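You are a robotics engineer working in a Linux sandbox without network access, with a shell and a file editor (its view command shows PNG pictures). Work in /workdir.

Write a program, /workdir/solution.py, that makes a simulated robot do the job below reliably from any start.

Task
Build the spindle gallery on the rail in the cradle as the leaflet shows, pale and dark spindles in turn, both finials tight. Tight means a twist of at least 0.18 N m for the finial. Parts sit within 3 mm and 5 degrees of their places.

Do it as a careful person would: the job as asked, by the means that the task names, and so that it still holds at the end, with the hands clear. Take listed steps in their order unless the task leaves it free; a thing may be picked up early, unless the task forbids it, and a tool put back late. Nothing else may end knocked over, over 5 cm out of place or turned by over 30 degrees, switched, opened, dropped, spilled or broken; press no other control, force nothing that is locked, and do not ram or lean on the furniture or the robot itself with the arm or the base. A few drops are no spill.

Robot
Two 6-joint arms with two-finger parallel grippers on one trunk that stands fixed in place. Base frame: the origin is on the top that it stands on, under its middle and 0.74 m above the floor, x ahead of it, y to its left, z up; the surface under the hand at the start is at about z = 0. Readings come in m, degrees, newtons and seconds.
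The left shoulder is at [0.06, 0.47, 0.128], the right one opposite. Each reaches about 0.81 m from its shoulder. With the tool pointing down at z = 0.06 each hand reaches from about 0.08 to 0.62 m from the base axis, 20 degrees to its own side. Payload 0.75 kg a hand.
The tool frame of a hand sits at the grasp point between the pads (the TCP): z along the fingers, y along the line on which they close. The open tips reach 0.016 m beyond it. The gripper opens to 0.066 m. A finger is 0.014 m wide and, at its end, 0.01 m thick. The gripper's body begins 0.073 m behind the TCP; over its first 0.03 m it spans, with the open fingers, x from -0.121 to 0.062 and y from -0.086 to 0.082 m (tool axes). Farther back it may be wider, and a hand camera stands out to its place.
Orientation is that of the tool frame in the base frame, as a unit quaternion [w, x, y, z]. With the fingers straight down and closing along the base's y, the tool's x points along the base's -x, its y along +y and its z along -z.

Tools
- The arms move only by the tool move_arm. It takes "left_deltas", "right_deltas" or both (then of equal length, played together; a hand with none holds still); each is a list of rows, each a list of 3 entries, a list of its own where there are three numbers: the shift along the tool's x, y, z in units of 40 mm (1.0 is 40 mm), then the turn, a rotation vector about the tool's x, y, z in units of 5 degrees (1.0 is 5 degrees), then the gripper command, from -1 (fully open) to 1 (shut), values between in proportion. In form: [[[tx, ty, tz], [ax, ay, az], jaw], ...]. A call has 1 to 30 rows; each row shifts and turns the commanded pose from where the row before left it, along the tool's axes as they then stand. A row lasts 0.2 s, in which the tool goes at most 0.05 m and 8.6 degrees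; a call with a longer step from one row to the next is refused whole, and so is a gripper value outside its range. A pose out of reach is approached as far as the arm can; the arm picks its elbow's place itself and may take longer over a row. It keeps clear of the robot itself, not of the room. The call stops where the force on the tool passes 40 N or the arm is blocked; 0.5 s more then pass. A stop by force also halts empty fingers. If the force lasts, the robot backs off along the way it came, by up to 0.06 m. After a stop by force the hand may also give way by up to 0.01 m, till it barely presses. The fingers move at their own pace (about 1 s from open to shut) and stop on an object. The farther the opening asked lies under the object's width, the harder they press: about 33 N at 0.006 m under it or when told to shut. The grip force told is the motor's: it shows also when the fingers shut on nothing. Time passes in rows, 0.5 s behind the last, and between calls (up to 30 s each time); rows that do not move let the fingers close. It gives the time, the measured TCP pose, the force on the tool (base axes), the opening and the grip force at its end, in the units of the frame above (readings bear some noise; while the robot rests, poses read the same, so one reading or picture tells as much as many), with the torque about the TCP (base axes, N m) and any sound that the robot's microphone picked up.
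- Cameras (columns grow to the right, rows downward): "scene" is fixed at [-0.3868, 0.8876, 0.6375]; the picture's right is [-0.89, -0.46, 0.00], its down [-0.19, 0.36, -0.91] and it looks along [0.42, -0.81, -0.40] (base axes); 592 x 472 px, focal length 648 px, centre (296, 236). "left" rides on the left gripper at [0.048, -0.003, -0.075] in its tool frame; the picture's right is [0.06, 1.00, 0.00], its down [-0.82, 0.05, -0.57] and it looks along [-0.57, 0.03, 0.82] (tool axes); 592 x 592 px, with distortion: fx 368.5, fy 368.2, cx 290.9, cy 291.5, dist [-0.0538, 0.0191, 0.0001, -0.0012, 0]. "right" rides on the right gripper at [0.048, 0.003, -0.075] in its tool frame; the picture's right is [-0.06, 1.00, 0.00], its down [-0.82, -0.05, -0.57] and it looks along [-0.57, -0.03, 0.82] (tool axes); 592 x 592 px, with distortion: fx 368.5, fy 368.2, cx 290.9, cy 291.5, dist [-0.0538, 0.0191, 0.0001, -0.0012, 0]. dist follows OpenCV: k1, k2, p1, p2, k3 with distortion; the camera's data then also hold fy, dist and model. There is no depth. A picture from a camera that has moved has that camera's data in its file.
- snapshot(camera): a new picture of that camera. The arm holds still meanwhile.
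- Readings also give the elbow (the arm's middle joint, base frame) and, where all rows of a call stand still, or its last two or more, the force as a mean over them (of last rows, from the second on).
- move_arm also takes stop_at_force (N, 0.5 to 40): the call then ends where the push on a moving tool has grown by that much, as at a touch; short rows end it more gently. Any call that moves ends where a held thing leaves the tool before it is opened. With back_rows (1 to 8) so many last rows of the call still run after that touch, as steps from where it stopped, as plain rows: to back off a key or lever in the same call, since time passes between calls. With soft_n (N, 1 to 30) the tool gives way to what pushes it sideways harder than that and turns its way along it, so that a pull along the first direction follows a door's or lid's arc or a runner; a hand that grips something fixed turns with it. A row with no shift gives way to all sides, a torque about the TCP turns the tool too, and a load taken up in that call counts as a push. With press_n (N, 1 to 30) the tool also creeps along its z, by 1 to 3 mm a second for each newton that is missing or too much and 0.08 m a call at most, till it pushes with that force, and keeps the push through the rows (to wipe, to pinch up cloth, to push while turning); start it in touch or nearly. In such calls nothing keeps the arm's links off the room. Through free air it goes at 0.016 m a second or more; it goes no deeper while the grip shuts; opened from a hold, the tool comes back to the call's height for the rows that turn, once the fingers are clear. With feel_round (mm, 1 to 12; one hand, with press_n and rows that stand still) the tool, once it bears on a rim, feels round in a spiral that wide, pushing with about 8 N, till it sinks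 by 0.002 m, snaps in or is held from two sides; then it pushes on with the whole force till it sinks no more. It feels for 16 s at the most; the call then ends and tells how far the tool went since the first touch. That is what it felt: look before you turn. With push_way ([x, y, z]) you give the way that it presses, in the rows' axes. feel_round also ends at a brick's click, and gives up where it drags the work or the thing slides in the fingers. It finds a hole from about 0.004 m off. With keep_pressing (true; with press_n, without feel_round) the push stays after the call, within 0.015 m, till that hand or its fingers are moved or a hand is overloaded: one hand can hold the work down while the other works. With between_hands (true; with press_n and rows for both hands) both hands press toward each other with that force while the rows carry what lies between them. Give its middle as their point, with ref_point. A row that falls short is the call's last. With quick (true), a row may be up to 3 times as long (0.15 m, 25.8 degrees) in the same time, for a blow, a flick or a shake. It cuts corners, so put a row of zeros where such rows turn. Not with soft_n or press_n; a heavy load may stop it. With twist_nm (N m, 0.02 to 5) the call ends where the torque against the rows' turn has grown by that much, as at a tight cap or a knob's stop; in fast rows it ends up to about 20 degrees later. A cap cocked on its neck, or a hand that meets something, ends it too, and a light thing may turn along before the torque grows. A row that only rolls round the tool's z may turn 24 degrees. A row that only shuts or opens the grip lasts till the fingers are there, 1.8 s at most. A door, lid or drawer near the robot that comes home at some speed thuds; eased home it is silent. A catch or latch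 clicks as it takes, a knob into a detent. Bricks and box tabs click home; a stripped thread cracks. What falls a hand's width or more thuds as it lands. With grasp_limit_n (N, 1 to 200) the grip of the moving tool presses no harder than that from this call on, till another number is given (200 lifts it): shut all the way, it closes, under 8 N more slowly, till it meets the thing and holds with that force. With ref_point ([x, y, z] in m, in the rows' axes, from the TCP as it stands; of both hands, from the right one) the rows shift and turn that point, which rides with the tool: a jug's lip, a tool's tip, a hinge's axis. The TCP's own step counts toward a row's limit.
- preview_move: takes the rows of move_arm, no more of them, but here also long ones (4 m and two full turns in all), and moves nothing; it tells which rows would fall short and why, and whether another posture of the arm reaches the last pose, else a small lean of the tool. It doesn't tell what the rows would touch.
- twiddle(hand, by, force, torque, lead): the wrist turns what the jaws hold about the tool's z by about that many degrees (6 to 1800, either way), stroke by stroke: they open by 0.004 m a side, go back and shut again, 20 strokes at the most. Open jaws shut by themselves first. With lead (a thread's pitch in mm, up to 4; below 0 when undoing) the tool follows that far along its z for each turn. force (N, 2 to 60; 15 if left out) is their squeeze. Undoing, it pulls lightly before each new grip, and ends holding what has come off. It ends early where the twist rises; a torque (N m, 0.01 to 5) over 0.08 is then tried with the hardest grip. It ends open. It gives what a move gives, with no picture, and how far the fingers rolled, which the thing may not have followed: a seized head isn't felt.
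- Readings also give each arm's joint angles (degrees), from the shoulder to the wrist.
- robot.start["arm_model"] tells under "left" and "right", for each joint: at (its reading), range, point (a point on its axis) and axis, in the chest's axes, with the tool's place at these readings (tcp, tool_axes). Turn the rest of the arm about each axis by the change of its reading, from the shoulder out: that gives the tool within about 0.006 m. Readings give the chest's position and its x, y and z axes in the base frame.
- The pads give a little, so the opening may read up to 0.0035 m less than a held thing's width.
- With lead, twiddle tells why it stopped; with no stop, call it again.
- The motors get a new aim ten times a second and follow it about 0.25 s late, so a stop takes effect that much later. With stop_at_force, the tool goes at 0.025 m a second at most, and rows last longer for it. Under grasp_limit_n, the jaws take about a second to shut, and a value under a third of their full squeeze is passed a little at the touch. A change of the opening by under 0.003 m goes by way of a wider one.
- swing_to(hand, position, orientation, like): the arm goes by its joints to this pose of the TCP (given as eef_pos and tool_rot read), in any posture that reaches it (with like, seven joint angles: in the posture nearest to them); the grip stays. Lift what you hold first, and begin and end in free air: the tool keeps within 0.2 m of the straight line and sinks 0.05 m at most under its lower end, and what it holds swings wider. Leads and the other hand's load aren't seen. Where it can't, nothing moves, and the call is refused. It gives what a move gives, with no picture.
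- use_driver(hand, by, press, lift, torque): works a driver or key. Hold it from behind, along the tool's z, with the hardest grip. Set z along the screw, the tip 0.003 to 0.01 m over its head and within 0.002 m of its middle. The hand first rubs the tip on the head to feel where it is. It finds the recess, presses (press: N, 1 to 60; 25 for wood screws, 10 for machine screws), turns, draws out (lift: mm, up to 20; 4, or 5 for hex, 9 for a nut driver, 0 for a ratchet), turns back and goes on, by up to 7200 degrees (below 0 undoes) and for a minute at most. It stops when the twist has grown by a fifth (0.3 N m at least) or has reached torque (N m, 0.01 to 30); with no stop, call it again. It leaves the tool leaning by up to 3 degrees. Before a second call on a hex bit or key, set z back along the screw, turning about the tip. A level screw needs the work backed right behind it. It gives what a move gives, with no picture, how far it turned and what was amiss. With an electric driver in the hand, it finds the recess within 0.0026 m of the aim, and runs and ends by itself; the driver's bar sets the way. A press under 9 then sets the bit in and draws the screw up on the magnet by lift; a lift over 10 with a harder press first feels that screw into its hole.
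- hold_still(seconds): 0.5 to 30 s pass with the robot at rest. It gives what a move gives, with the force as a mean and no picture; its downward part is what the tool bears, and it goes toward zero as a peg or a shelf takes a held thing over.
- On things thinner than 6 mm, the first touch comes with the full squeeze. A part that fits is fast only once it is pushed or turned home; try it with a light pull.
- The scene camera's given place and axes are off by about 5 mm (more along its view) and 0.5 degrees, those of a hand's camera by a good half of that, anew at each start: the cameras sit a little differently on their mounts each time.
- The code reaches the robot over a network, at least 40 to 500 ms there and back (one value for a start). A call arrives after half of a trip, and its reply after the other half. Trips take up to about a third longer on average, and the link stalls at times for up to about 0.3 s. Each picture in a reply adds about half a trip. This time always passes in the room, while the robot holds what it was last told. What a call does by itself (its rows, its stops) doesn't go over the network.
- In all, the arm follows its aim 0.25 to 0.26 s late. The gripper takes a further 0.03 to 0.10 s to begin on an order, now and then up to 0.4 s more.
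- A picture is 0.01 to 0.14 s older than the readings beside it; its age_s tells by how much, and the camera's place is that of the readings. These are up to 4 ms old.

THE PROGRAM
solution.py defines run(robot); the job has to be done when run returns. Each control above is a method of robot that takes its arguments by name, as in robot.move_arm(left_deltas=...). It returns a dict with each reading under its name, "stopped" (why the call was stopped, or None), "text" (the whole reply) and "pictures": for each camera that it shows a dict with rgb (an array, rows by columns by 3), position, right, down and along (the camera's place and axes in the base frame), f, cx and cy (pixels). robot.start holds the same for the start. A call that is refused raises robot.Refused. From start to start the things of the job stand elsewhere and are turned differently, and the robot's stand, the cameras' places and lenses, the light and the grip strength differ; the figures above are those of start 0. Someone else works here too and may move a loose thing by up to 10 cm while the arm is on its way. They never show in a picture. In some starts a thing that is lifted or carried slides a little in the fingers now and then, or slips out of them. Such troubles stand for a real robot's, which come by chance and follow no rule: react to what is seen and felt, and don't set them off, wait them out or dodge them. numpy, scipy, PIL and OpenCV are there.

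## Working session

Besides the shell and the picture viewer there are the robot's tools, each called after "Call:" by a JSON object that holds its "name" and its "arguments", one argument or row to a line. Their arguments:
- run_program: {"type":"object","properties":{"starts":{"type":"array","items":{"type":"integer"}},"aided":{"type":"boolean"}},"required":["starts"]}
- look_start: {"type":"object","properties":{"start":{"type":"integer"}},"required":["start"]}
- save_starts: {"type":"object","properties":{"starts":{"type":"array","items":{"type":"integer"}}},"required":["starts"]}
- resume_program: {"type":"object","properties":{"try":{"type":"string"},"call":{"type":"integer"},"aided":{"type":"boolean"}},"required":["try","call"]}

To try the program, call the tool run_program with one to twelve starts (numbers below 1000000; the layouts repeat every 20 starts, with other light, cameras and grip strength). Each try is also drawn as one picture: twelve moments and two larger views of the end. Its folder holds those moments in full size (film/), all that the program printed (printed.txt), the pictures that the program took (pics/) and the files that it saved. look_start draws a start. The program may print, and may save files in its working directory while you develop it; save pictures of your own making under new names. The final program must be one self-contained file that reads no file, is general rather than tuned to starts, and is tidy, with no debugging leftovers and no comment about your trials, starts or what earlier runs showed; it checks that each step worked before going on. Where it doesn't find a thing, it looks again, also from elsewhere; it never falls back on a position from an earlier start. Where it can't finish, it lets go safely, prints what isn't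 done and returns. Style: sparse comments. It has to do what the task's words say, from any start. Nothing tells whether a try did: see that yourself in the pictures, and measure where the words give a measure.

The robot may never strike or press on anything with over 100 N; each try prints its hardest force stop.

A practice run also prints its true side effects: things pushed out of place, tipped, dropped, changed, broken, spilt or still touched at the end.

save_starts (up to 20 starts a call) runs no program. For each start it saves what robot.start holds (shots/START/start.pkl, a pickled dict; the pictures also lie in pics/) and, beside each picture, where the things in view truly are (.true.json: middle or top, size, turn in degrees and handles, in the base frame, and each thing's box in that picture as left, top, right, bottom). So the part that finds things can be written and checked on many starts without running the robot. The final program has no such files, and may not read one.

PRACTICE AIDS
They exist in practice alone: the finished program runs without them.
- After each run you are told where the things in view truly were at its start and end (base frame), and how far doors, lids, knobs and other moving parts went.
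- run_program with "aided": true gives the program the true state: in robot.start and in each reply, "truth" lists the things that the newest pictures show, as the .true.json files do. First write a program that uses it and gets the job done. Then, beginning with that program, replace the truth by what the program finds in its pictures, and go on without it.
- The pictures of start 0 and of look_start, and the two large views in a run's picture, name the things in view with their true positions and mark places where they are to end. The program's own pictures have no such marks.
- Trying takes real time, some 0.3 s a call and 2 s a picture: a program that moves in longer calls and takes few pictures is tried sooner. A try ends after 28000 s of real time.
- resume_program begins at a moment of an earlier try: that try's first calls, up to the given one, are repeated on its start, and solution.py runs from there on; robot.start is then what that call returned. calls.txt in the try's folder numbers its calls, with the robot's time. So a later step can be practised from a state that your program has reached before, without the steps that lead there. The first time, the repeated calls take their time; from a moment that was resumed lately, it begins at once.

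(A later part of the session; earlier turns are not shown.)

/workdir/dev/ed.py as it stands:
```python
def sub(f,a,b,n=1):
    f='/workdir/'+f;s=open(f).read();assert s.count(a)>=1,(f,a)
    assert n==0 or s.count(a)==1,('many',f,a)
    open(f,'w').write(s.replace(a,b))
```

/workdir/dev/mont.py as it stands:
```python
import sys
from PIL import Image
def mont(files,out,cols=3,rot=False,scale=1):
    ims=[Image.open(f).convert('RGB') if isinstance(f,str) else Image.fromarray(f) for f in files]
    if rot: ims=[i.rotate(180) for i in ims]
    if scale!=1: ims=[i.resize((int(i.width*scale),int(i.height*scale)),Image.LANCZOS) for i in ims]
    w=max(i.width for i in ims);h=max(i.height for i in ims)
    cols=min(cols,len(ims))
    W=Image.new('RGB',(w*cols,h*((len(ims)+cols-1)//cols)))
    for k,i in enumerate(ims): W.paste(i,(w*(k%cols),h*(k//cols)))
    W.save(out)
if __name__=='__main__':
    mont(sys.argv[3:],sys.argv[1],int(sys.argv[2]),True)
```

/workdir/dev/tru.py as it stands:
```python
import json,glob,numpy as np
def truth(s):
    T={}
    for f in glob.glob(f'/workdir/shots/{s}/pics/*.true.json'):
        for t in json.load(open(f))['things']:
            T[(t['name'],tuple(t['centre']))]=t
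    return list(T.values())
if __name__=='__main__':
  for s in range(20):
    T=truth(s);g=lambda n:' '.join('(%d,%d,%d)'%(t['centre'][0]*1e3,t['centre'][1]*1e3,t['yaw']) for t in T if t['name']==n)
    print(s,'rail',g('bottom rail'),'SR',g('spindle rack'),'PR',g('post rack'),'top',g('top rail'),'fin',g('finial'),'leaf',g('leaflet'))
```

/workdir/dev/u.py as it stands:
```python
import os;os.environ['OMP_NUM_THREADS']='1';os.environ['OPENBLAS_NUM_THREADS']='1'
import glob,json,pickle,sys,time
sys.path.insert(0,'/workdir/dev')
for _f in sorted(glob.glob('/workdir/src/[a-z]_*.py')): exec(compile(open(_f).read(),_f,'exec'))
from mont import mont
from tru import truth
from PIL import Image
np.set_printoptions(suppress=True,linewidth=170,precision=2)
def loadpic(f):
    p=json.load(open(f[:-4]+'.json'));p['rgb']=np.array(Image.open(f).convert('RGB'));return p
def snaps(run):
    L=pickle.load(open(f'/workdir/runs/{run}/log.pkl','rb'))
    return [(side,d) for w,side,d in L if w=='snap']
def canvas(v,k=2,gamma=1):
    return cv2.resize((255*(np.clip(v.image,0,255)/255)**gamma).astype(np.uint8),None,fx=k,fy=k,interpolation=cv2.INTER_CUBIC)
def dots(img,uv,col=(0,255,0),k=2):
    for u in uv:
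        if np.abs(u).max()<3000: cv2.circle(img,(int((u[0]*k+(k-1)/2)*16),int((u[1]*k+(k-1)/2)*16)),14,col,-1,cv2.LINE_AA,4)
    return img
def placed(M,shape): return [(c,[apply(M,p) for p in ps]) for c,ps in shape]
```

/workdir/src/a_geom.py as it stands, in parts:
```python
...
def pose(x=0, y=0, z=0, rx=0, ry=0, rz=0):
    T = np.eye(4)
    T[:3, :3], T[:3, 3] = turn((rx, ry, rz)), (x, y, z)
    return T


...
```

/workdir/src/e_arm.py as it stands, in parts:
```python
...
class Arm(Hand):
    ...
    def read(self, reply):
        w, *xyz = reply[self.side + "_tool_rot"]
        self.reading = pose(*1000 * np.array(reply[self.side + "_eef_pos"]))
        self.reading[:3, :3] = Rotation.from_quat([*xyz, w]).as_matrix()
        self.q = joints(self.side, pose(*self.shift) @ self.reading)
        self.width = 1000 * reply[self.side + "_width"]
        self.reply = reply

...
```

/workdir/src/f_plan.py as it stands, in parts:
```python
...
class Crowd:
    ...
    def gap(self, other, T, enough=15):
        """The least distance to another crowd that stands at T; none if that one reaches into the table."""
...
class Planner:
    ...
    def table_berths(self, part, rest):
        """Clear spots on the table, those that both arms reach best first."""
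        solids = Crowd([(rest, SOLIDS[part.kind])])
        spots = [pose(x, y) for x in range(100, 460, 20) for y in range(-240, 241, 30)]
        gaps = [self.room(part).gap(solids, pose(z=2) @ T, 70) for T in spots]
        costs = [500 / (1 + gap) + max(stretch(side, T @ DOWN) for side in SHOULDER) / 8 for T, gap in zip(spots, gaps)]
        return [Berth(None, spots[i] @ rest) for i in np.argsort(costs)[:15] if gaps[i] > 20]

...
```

```bash
cd /workdir && cat src/g_job.py; echo ------; cat dev/dbg.py; echo ------; cat dev/pl.py; echo -----; cat dev/ed.py dev/st.py
```

```text
# ---------------------------------------------------------------- the job

LOOKOUTS = ((170, 140, 0), (280, 160, 0), (270, 340, 0), (80, 250, 0), (140, 260, -90), (200, 10, 0),
            (380, 280, 0), (330, 450, 0), (170, 400, -60))
# For each part: how far its foot lies below its middle, and how far it sinks from the first touch to its seat.
FOOT = {"post": (49, 14), "pale": (38, 10), "dark": (38, 10), "top rail": (8, 27), "finial": (18, 6.5)}


class Trouble(Exception):
    pass


class Job:
    def __init__(self, robot):
        self.robot, self.world = robot, World()
        self.arms = {side: Arm(robot, self.world, side) for side in SHOULDER}
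        self.rail, self.spindle_rack, self.post_rack, self.top, self.leaflet = (
            Thing(self.world, kind) for kind in ("rail", "spindle rack", "post rack", "top rail", "leaflet"))
        self.posts = [Thing(self.world, "post") for _ in POST_PLACES]
        self.spindles = [Thing(self.world, "spindle") for _ in SPINDLE_PLACES]
        self.finials = [Thing(self.world, "finial") for _ in range(2)]
        for rack, parts, places in ((self.post_rack, self.posts, POST_PLACES),
                                    (self.spindle_rack, self.spindles, SPINDLE_PLACES)):
            for part, T in zip(parts, places):
                part.put(rack, T, IN_HOLE)
        self.views, self.busy = [], None

    # Moving about

    def load(self, arm):
        return next((t for t in self.world.things if t.parent is arm), None)

    def travel(self, arm, goal):
        """Up, across at the lowest height that is clear, and down."""
        if self.busy not in (arm, None):
            self.park(self.busy)
        self.busy, part = arm, self.load(arm)
        hand = Crowd([(np.eye(4), hand_solids(round(arm.width)))] + ([(part.local, SOLIDS[part.kind])] if part else []))
        room, here, routes = obstacles(self.world), arm.place, []
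        for z in np.arange(max(here[2, 3], goal[2, 3]), 345, 20):
            A, B = (within_reach(arm.side, pose(z=z - T[2, 3]) @ T) for T in (here, goal))
            routes.append((min(room.gap(hand, T) for T in path(arm.side, A, B, 20)), A, B))
            if routes[-1][0] > 15:
                break
        _, A, B = max(routes, key=lambda r: r[0], default=(0, here, goal))
        legs = [T for T, end in ((A, here), (B, goal)) if norm(T - end) > 1]
        if not arm.move(*legs, goal, step=30 if part else 40):
            raise Trouble("the arm was stopped on its way")

    def park(self, arm):
        self.busy = None
        self.travel(arm, pose(300, SHOULDER[arm.side][1], 290) @ DOWN)
        self.busy = None

    # Finding things

    def lookout(self, side, index):
        arm, sign = self.arms[side], 1 if side == "left" else -1
        x, y, yaw = LOOKOUTS[index]
        if arm.width < 64 and not self.load(arm):
            arm.grip(FULL_OPENING)
        self.travel(arm, pose(x, sign * y, 300, rz=sign * yaw) @ DOWN)
        view = arm.look()
        if arm.width > 64:
            self.world.calibrate(view)
        self.anchor(view)
        self.views.append(view)

    def anchor(self, view):
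        self.arms[view.side].advance(view.q)
        view.camera = self.arms[view.side].camera(view)
        if self.rail.known and self.world.in_sight(view, self.rail) > 150:
            self.world.observe(view, self.rail, least=0.7)

    def locate(self, thing):
        """Searches the pictures at hand for a thing and checks what it finds against its outline."""
        height, patches, z = PATTERNS[thing.kind]
        turns = {"leaflet": 360, "finial": 1}.get(thing.kind, 180)
        thing.lose()
        for score, T in self.world.search(self.views, height, patches, turns=turns):
            if score < 0.5:
                break
            thing.put(None, T @ pose(z=z), ON_TABLE)
            if thing.kind == "leaflet":
                return True
            for view in sorted(self.views, key=lambda v: -self.world.in_sight(v, thing))[:2]:
                self.arms[view.side].advance(view.q)
                if (self.world.observe(view, thing, least=0.6, widest=10) or 0) >= 0.6:
                    return True
            thing.lose()
        return False

    def find(self, thing, near):
        """Looks from one place after another, the nearest first."""
        spots = [(side, i) for side in SHOULDER for i in range(len(LOOKOUTS))]
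        spots.sort(key=lambda s: np.hypot(LOOKOUTS[s[1]][0] + 40 - near[0],
                                          LOOKOUTS[s[1]][1] * (1 if s[0] == "left" else -1) - near[1]))
        for spot in spots:
            self.lookout(*spot)
            if self.locate(thing):
                return
        raise Trouble(f"the {thing.kind} is nowhere to be seen")

    def survey(self):
        for arm in self.arms.values():
            arm.move(pose(z=max(290 - arm.place[2, 3], 5)) @ arm.place)
        self.park(self.arms["left"])
        for side in ("right", "left"):
            for index in (3, 2, 1, 0):
                self.lookout(side, index)
        if not self.locate(self.rail):
            self.find(self.rail, MAP_MIDDLE)
        for view in sorted(self.views, key=lambda v: -self.world.in_sight(v, self.rail)) * 2:
            self.anchor(view)
        for thing in (self.leaflet, self.spindle_rack, self.post_rack, self.top, *self.finials):
            if not self.locate(thing):
                self.find(thing, MAP_MIDDLE)
        self.sort_spindles()

    def sort_spindles(self):
        """Tells the rack's places apart: three dark spindles, four pale ones and an empty hole."""
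        arm, rack, tones = self.arms["left"], self.spindle_rack, [[] for _ in self.spindles]
        for dx, dy in ((-20, 0), (10, 40), (10, -40), (-50, 0)):
            self.travel(arm, pose(rack.place[0, 3] + dx, rack.place[1, 3] + dy, 250) @ DOWN)
            view = arm.look()
            self.see(view, rack)
            to_camera = inv(view.camera)
            order = sorted(range(len(self.spindles)), key=lambda i: -norm((to_camera @ self.spindles[i].place)[:3, 3]))
            bodies = moved(to_camera @ rack.place, SHAPES[rack.kind][1:2])
            for i in order:
                bodies += moved(to_camera @ self.spindles[i].place, [("hole", [lathe((3, -28))]), ("pale", SPINDLE[:3])])
            hidden = [(None, pieces) for _, pieces in moved(inv(arm.mount), finger_bodies(view.width))]
            light = np.log(view.image + 10).mean(-1)
            labels = view.paint(bodies + hidden)[0]
            wood = np.median(light[labels == 1])
            for k, i in enumerate(order):
                hole = view.paint(bodies[:2 * k + 2] + [(None, [])] + bodies[2 * k + 3:] + hidden)[0] == 2 * k + 2
                body = labels == 2 * k + 3
                if hole.sum() > 12 and body.sum() > 60:
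                    tones[i].append((np.median(light[body]) - wood, np.median(light[hole]) - wood))
            if all(tones):
                body, hole = np.array([np.mean(t, 0) for t in tones]).T
                order = np.argsort(body)
                rest = order[3:][np.argsort(hole[order[3:]])]
                print("sort", body.round(2), hole.round(2))
                if body[order[3]] - body[order[2]] > 0.2 and hole[rest[1]] - hole[rest[0]] > 0.15:
                    for i, spindle in enumerate(self.spindles):
                        spindle.kind = "dark" if i in order[:3] else "pale"
                    self.spindles.pop(rest[0]).lose()
                    return
        raise Trouble("the spindles cannot be told apart")

    def see(self, view, thing):
        """Brings a loose thing's place up to date."""
        thing.loosen((1.5, 1.5, 0, 0, 0, 0.7))
        share = self.world.observe(view, thing)
        if share is None or share < 0.6:
            raise Trouble(f"the {thing.kind} is not where it was")

    # Handling parts

    def pick(self, arm, part, begin, G):
        width, opening = GRIPS[part.kind][:2]
        support = part.parent or part
        part.put(part.parent, part.local @ inv(part.place) @ begin, IN_HOLE if part.parent else (1, 1, 0.1, 0.1, 0.1, 0.5))
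        self.travel(arm, pose(z=max(145 - (part.place @ G)[2, 3], 60)) @ part.place @ G)
        arm.grip(opening)
        for height in (35, 12, 0):
            self.see(arm.look(), support)
            arm.move(pose(z=height) @ part.place @ G, step=15)
        for _ in range(3):
            self.see(arm.look(), support)
            off = unpose(inv(part.place @ G) @ arm.place)
            if norm(off[:2]) < 1.5 and abs(off[2]) < 2:
                break
            arm.move(part.place @ G)
        arm.grip(0)
        if abs(arm.width + 1 - width) > 2.5:
            raise Trouble(f"the fingers missed the {part.kind}")
        local = inv(arm.place) @ part.place
        local[1, 3] = 0
        part.put(arm, local, (1.5, 1, 1.5, 2, 3, 2 if GRIPS[part.kind][3] > 15 else 0.1))
        arm.move(pose(z=16) @ arm.place, step=8)
        arm.move(pose(z=35) @ arm.place, step=15)
        self.check_hold(arm.look(), part)

    def check_hold(self, view, part):
        part.loosen((0.2, 0.05, 0.2, 0.1, 0.4, 0.05))
        share = self.world.observe(view, part, least=0.55)
        if share is not None and share < 0.4:
            raise Trouble(f"the {part.kind} has moved in the fingers")

    def offset(self, arm, part, seat):
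        """Takes a picture; gives the place of the held part's foot over its seat, and its turn from there."""
        view = arm.look()
        self.check_hold(view, part)
        self.world.observe(view, self.rail)
        foot = pose(z=-FOOT[part.kind][0])
        return unpose(inv(self.rail.place @ seat @ foot) @ part.place @ foot)

    def fit(self, arm, part, end):
        seat, depth = inv(self.rail.place) @ end, FOOT[part.kind][1]

        def tool(height):
            return self.rail.place @ seat @ pose(z=height) @ inv(part.local)

        self.travel(arm, tool(depth + 22))
        for attempt in range(6):
            off = self.offset(arm, part, seat)
            for height in (9, 5, 4, 4, 4):
                arm.move(tool(depth + height), step=10)
                off = self.offset(arm, part, seat)
                print("  hover", off.round(1))
                if height < 9 and norm(off[:2]) < 0.9:
                    break
            arm.move(tool(depth + 1), tool(-4), step=1.5, stop_at_force=14)
            off = self.offset(arm, part, seat)
            print("  pushed", off.round(1))
            if norm(off[:2]) < 3 and off[2] < (1.2 if part.kind != "finial" else depth):
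                return seat
            arm.move(tool(depth + 14), step=8)
        raise Trouble(f"the {part.kind} does not go into its seat")

    def let_go(self, arm, part, parent, T):
        arm.grip(GRIPS[part.kind][0] + 10)
        part.put(parent, T, IN_HOLE)
        arm.move(pose(z=50) @ arm.place, step=15)

    def mount(self, parts, seat, leans):
        found = plan(self.world, parts, self.rail.place @ seat, leans)
        if not found:
            raise Trouble(f"no way to bring the {parts[0].kind} to its seat")
        cost, side, part, begin, G, end = found
        print(part.kind, side, round(cost, 1), "lean", round(180 - lean(G)), "yaws", round(heading(begin)), round(heading(end)))
        arm = self.arms[side]
        self.pick(arm, part, begin, G)
        seat = self.fit(arm, part, end)
        if part.kind == "finial":
            self.screw(arm, part, seat)
        self.let_go(arm, part, self.rail, seat)

    def screw(self, arm, part, seat):
        def show(tag):
            r = arm.reply
            print(tag, r["clock"], arm.place[:3, 3].round(1), "F", r[arm.side + "_ft_force"], "T", r[arm.side + "_ft_torque"][2], "w", round(arm.width, 1), r[arm.side + "_grasp_force"], "q5", arm.q[5].round(1), (r["stopped"] or "")[:200], [l for l in r["text"].splitlines() if "allow" in l or "sound" in l or "heard" in l])
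        show("start")
        for stroke in range(12):
            done = arm.roll(150 - arm.q[5], twist_nm=0.08, grasp_limit_n=15, **({"press_n": 5} if stroke == 0 else {"sink": 0.8}))
            show("turn")
            if stroke == 0:
                part.put(self.rail, seat @ pose(z=5.5), (0.2, 0.2, 1, 0.2, 0.2, 0.1))
            arm.grip(38)
            arm.roll(-150 - arm.q[5])
            show("back")
            for _ in range(2):
                view = arm.look()
                self.world.observe(view, self.rail)
                part.loosen((0, 0, 1, 0, 0, 0))
                self.world.observe(view, part)
                goal = pose(*part.place[:3, 3], rz=heading(arm.place @ DOWN)) @ grasp("finial", 0)
                off = unpose(inv(goal) @ arm.place)
                print("finial at", (inv(seat) @ part.local)[:3, 3].round(2), "hand off", off.round(1))
                if norm(off[:2]) < 1.5 and abs(off[2]) < 2:
                    break
                arm.move(goal)
            arm.grip(0, grasp_limit_n=15 if done else 200)
            show("shut")
            if not done:
                break
        for i in range(30):
            arm.roll(2.9, 3)
            show("step")
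            if abs(arm.reply[arm.side + "_ft_torque"][2]) > (0.3 if seat[0, 3] > 0 else 1.5):
                break

    def loose(self, things, kind=None):
        return [t for t in things if t.parent is not self.rail and t.kind == (kind or t.kind)]

    def build(self):
        self.survey()
        leans = [(tilt, 0) for tilt in TILTS]
        rightward = 1 if self.rail.place[1, 0] < 0 else -1
        for x in (-POST_X, POST_X):
            self.mount(self.loose(self.posts), pose(rightward * x, 0, 62), leans)
        for kind, places in (("pale", (90, 30, -30, -90)), ("dark", (60, 0, -60))):
            for x in places:
                self.mount(self.loose(self.spindles, kind), pose(rightward * x, 0, 55), leans)
        self.mount([self.top], pose(z=91), [(tilt, roll) for tilt in TILTS[:6] for roll in (0, -4, 4, -8, 8)])
        for x in (POST_X, -POST_X):
            self.mount(self.loose(self.finials), pose(rightward * x, 0, 117), [(0, 0)])


def run(robot):
    job = Job(robot)
    try:
        job.build()
    except Trouble as trouble:
        print("Not done:", trouble)
------


# ---- debug
import os, time, pickle, builtins
_T0=time.time();_LOG=open('dbg.txt','w');_MV=open('moves.txt','w');_N=[0];_CLK=[0]
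def _p(*a):
    print_(*a,file=_LOG);_LOG.flush()
print_=builtins.print
def print(*a):
    _p('##',*a)
    if str(a[0]).startswith(('Not','!')): print_(*a)
np.set_printoptions(suppress=True,linewidth=200,precision=2)
_look=Arm.look
def look(self):
    v=_look(self);_N[0]+=1;v.n=_N[0];v.marks=None;_MV.write(repr(('look',self.side,v.q.round(3).tolist()))+'\n')
    _p('look',v.n,self.side,'t',self.reply['clock'],'at',self.place[:3,3].round(1),'w',round(self.width,1))
    if SAVE: pickle.dump((self.world.x,self.world.P,[(t.kind,getattr(t.parent,'side',None) or (t.parent and self.world.things.index(t.parent)),t.base) for t in self.world.things],v.q,v.width,self.side),open(f'st{v.n:03d}.pkl','wb'))
    return v
Arm.look=look
_fit=View.fit
def fit(self,M0,S,scene,widest=20):
    r=_fit(self,M0,S,scene,widest);x,S1,share,n=r
    self.last=(x,S,S1,share,n)
    if n>=12:
        P,N,st=self.outline(*scene(M0@pose(*x)))
        if len(P):
            uv=self.project(P);off,tr=self.edges(uv,N,st,3);ok=(tr>.5)&(abs(off)<.9+.4*self.f[0]/P[:,2])
            if self.marks is None: self.marks=[]
            self.marks.append((uv,ok))
            im=cv2.resize(np.clip(self.image,0,255).astype(np.uint8),None,fx=2,fy=2,interpolation=cv2.INTER_LINEAR)
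            for uv,ok in self.marks[-3:]:
                for u,o in zip(uv,ok): cv2.circle(im,(int((u[0]*2+.5)*16),int((u[1]*2+.5)*16)),18,(0,255,0) if o else (255,0,0),-1,cv2.LINE_AA,4)
            cv2.imwrite(f'v{self.n:03d}.jpg',im[::-1,::-1,::-1],[1,85])
    return r
View.fit=fit
_obs=World.observe
def observe(self,view,thing,**k):
    s=_obs(self,view,thing,**k);x,S,S1,share,n=view.last
    _p('   fit',view.n,thing.kind,'held' if thing.held else '',s if s is None else round(s,2),n,'step',x,'sd',np.sqrt(np.diag(S1)),*(['local',unpose(inv(DOWN)@thing.local)] if thing.held else []))
    return s
World.observe=observe
_send=Arm.send
def send(self,commands,**o):
    q0=self.q.copy();c0=self.command.copy();r=_send(self,commands,**o)
    _MV.write(repr((self.side,c0.round(3).tolist(),q0.round(3).tolist(),[c.round(3).tolist() for c in commands[-6:]],len(commands),self.q.round(3).tolist(),r,o,self.slack.round(2).tolist()))+'\n');_MV.flush()
    _p('   send',self.side[0],len(commands),o or '','->',self.place[:3,3].round(1),'F',self.reply[self.side+'_ft_force'],'w',round(self.width,1),(self.reply['stopped'] or '')[:130])
    return r
Arm.send=send
_loc=Job.locate
def locate(self,t):
    r=_loc(self,t);_p('locate',t.kind,r,*([t.place[:3,3].round(1),round(heading(t.place),1)] if r else []));return r
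Job.locate=locate
_run=run
def run(robot):
    try: _run(robot)
    finally: print_('real',round(time.time()-_T0),'cpu',round(time.process_time()),'looks',_N[0])
SAVE=True
_mount=Job.mount
def mount(self,parts,*a):
    if parts[0].kind in SKIP: return
    _mount(self,parts,*a)
Job.mount=mount
SKIP=('pale','dark')
------
exec(open('dev/u.py').read())
def world(s):
    W=World();T=truth(s);P={}
    def add(kind,M,parent=None):
        t=Thing(W,kind);t.put(parent,M,IN_HOLE);P.setdefault(kind,[]).append(t);return t
    for t in T:
        c=np.array(t['centre'])*1e3;k={'bottom rail':'rail','corner post':'post','pale spindle':'pale','dark spindle':'dark'}.get(t['name'],t['name'])
        if k=='leaflet': add(k,pose(c[0],c[1],rz=t['yaw'])@pose(y=-96.5))
        elif k in SOLIDS: add(k,pose(c[0],c[1],0 if k in('rail','post rack','spindle rack') else c[2],rz=t['yaw']))
    for k,r in (('pale','spindle rack'),('dark','spindle rack'),('post','post rack')):
        for t in P.get(k,[]):
            if r in P: t.put(P[r][0],inv(P[r][0].place)@t.place,IN_HOLE)
    return W,P
if __name__=='__main__':
  for s in map(int,sys.argv[1:]):
    W,P=world(s);rail=P['rail'][0];t0=time.time();out=[]
    racks={k:(P[r][0],pl) for k,r,pl in (('pale','spindle rack',SPINDLE_PLACES),('dark','spindle rack',SPINDLE_PLACES),('post','post rack',POST_PLACES)) if r in P}
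    seq=[('post',x,62) for x in(-128,128)]+[('pale',x,55) for x in(90,30,-30,-90)]+[('dark',x,55) for x in(60,0,-60)]+[('top rail',0,91)]+[('finial',x,117) for x in(-128,128)]
    done=[]
    for i,(k,x,z) in enumerate(seq):
      for rep in range(3):
        parts=[t for t in P.get(k,[]) if t not in done]
        if not parts: out.append('-');break
        pl=Planner(W);goal=Berth(rail,pose(x,0,z))
        def stop(part):
            if k in racks:
                B=[Berth(rail,pose(x,0,z)) for k2,x,z in seq[i+1:] if k2==k]+[Berth(racks[k][0],T) for T in racks[k][1]]
                return [b for b in B if all(norm(berth_place(b)[:3,3]-t.place[:3,3])>10 for t in W.things)]
            return pl.table_berths(part,pose(z=PATTERNS[k][2],rz=90))
        f=pl.plan(parts,goal,stop)
        if not f: out.append(k[:2]+'NONE');parts[0].put(rail,pose(x,0,z),IN_HOLE);done.append(parts[0]);break
        out.append('%s%s%d/%.0f%s'%(k[:2],f.side[0].upper(),round(180-lean(f.grasp)),f.cost,'' if f.berth is goal else '*via%s'%(f.berth.local[:2,3].round(),)));f.part.put(*f.berth,IN_HOLE)
        if f.berth is goal: done.append(f.part);break
    print(s,' '.join(out),round(time.time()-t0),flush=True)
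-----
def sub(f,a,b,n=1):
    f='/workdir/'+f;s=open(f).read();assert s.count(a)>=1,(f,a)
    assert n==0 or s.count(a)==1,('many',f,a)
    open(f,'w').write(s.replace(a,b))
exec(open('/workdir/dev/u.py').read())
def restore(run,n):
    x,P,things,q,width,side=pickle.load(open(f'/workdir/runs/{run}/st{n:03d}.pkl','rb'))
    W=World();H={s:Hand(W,s) for s in SHOULDER}
    for k,p,b in things: Thing(W,k)
    for t,(k,p,b) in zip(W.things,things): t.parent=H[p] if isinstance(p,str) else None if p is None else W.things[p];t.base=b
    W.x,W.P=x,P
    f=sorted(g for g in glob.glob(f'/workdir/runs/{run}/pics/*.png') if '/000_' not in g)[n-1]
    v=View(side,loadpic(f),width);H[side].q=H[side].last_seen=v.q;v.camera=H[side].camera(v);v.n=n
    return W,v
```

```bash
cd /workdir && cat dev/u.py && python - <<'E'
exec(open('dev/ed.py').read())
sub('src/f_plan.py','''        gaps = [self.room(part).gap(solids, pose(z=2) @ T, 70) for T in spots]
''','''        gaps = [max(self.room(part).gap(solids, pose(z=2) @ T, 70), 0) for T in spots]
''')
E
nproc; for s in 0 5 10 15; do python dev/pl.py $s $((s+1)) $((s+2)) $((s+3)) $((s+4)) > /tmp/pl$s.txt 2>&1 & done; wait; cat /tmp/pl0.txt /tmp/pl5.txt /tmp/pl10.txt /tmp/pl15.txt
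```

```text
import os;os.environ['OMP_NUM_THREADS']='1';os.environ['OPENBLAS_NUM_THREADS']='1'
import glob,json,pickle,sys,time
sys.path.insert(0,'/workdir/dev')
for _f in sorted(glob.glob('/workdir/src/[a-z]_*.py')): exec(compile(open(_f).read(),_f,'exec'))
from mont import mont
from tru import truth
from PIL import Image
np.set_printoptions(suppress=True,linewidth=170,precision=2)
def loadpic(f):
    p=json.load(open(f[:-4]+'.json'));p['rgb']=np.array(Image.open(f).convert('RGB'));return p
def snaps(run):
    L=pickle.load(open(f'/workdir/runs/{run}/log.pkl','rb'))
    return [(side,d) for w,side,d in L if w=='snap']
def canvas(v,k=2,gamma=1):
    return cv2.resize((255*(np.clip(v.image,0,255)/255)**gamma).astype(np.uint8),None,fx=k,fy=k,interpolation=cv2.INTER_CUBIC)
def dots(img,uv,col=(0,255,0),k=2):
    for u in uv:
        if np.abs(u).max()<3000: cv2.circle(img,(int((u[0]*k+(k-1)/2)*16),int((u[1]*k+(k-1)/2)*16)),14,col,-1,cv2.LINE_AA,4)
    return img
def placed(M,shape): return [(c,[apply(M,p) for p in ps]) for c,ps in shape]
2
0 poR0/2 poR0/0 paL40/11 paL25/6 paL10/4 paL0/1 daR15/11 daL15/8 daL0/1 toR5/4 fiR0/8*via[120.  60.] fiL0/0 fiR0/0 14
1 poR0/2 poR0/0 paL40/11 paL25/6 paL10/2 paL0/1 daL25/14 daL15/8 daL0/1 toR5/4 fiR10/11*via[120. -60.] fiL0/0 fiR0/2 18
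2 poR15/4 poR0/0 paR40/12 paL35/9 paL20/5 paL0/4 daL15/16*via[-60.   0.] daR0/1 daL25/13 daL15/8 toR0/1 fiR0/9*via[180.  30.] fiL0/1 fiR0/0 17
3 poR10/2 poR0/0 paL40/12 paL25/7 paL10/5 paL0/1 daL0/11*via[-60.   0.] daR0/1 daL20/10 daL0/3 toR5/9 fiR0/8*via[160.  30.] fiL0/0 fiR0/0 11
4 poR25/6 - paL30/7 paL15/3 paL0/0 paL0/1 daL25/11 daL0/4 daL0/0 toR0/1 fiR0/8*via[160.  30.] fiL0/0 fiR0/0 4
5 poR15/4 poR0/0 paL40/15 paL25/10 paL15/7 paL0/3 daL15/16*via[-60.   0.] daR0/1 daL25/12 daL15/8 toR0/1 fiR0/9*via[180.  30.] fiL0/1 fiR0/0 20
6 poR15/3 poR0/0 paL20/8 paL0/3 paL0/0 paL0/4 daL15/8 daL0/0 daL0/0 toR0/1 fiR0/8*via[300.   0.] fiL0/0 fiR0/0 12
7 poR35/10 poR0/0 paL20/5 paL0/2 paL0/1 paL0/2 daL10/7 daL0/1 daL0/1 toL0/2 fiR0/8*via[160.  30.] fiL0/0 - 7
8 poR25/6 poR0/0 paL30/8 paL15/4 paL0/1 paL0/1 daL25/11 daL0/4 daL0/0 toR5/4 fiR0/10*via[160. -30.] fiL0/0 - 11
9 poR35/9 poR0/0 paL20/5 paL0/2 paL0/1 paL0/1 daL10/7 daL0/1 daL0/1 - fiL0/4 fiR0/0 5
10 poR15/4 poR0/0 paL40/15 paL30/9 paL20/6 paL0/4 daL15/16*via[-60.   0.] daR0/1 daL25/12 daL15/8 toL30/9 fiR0/9*via[180. -30.] fiL0/1 fiR0/0 21
11 poR0/0 poR0/0 paR25/8 paL20/4 paL10/2 paL0/1 daL25/12 daL10/7 daL0/1 toR0/1 fiR0/2 fiR0/0 10
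12 poR0/2 poR0/0 paL35/11 paL25/6 paL10/3 paL0/1 daL25/14 daL15/8 daL0/1 toR0/1 fiR0/8*via[120.  60.] fiL0/0 - 15
13 poR20/6 poR0/0 paL30/7 paL15/3 paL0/0 paL0/1 daL25/10 daL0/4 daL0/0 toR10/4 fiR0/8*via[160.  30.] fiL0/0 - 9
14 poR15/3 poR0/1 paL20/6 paL10/2 paL0/0 paL0/1 daL15/8 daL0/2 daL0/2 toL0/2 fiR0/8*via[300.   0.] fiL0/0 fiR15/13*via[300.  30.] fiR0/3 8
15 poR15/4 poR0/0 paL25/7 paL10/3 paL0/0 paL0/1 daL20/9 daL0/2 daL0/0 toR0/1 fiR0/9*via[120.  60.] fiL0/0 fiR0/0 9
16 poR0/2 poR0/2 paL40/11 paL25/6 paL10/4 paL0/1 daR20/13 daL15/8 daL0/1 toR0/1 fiR0/8*via[120.  60.] fiL0/0 fiR0/0 14
17 poR35/9 poR0/0 paL20/5 paL0/2 paL0/1 paL0/2 daL10/7 daL0/1 daL0/1 toL10/3 fiL0/1 fiR0/0 6
18 poR20/6 - paL25/8 paL15/3 paL0/1 paL0/1 daL25/10 daL0/4 daL0/0 toR5/4 fiR10/11*via[180. -30.] fiL0/0 fiR0/0 14
19 poR45/12 poR0/0 paL25/6 paL10/3 paL0/1 paL0/1 daL20/9 daL0/2 daL0/1 toL10/7 fiR0/8*via[180.  30.] fiL0/0 fiR0/7 9
```

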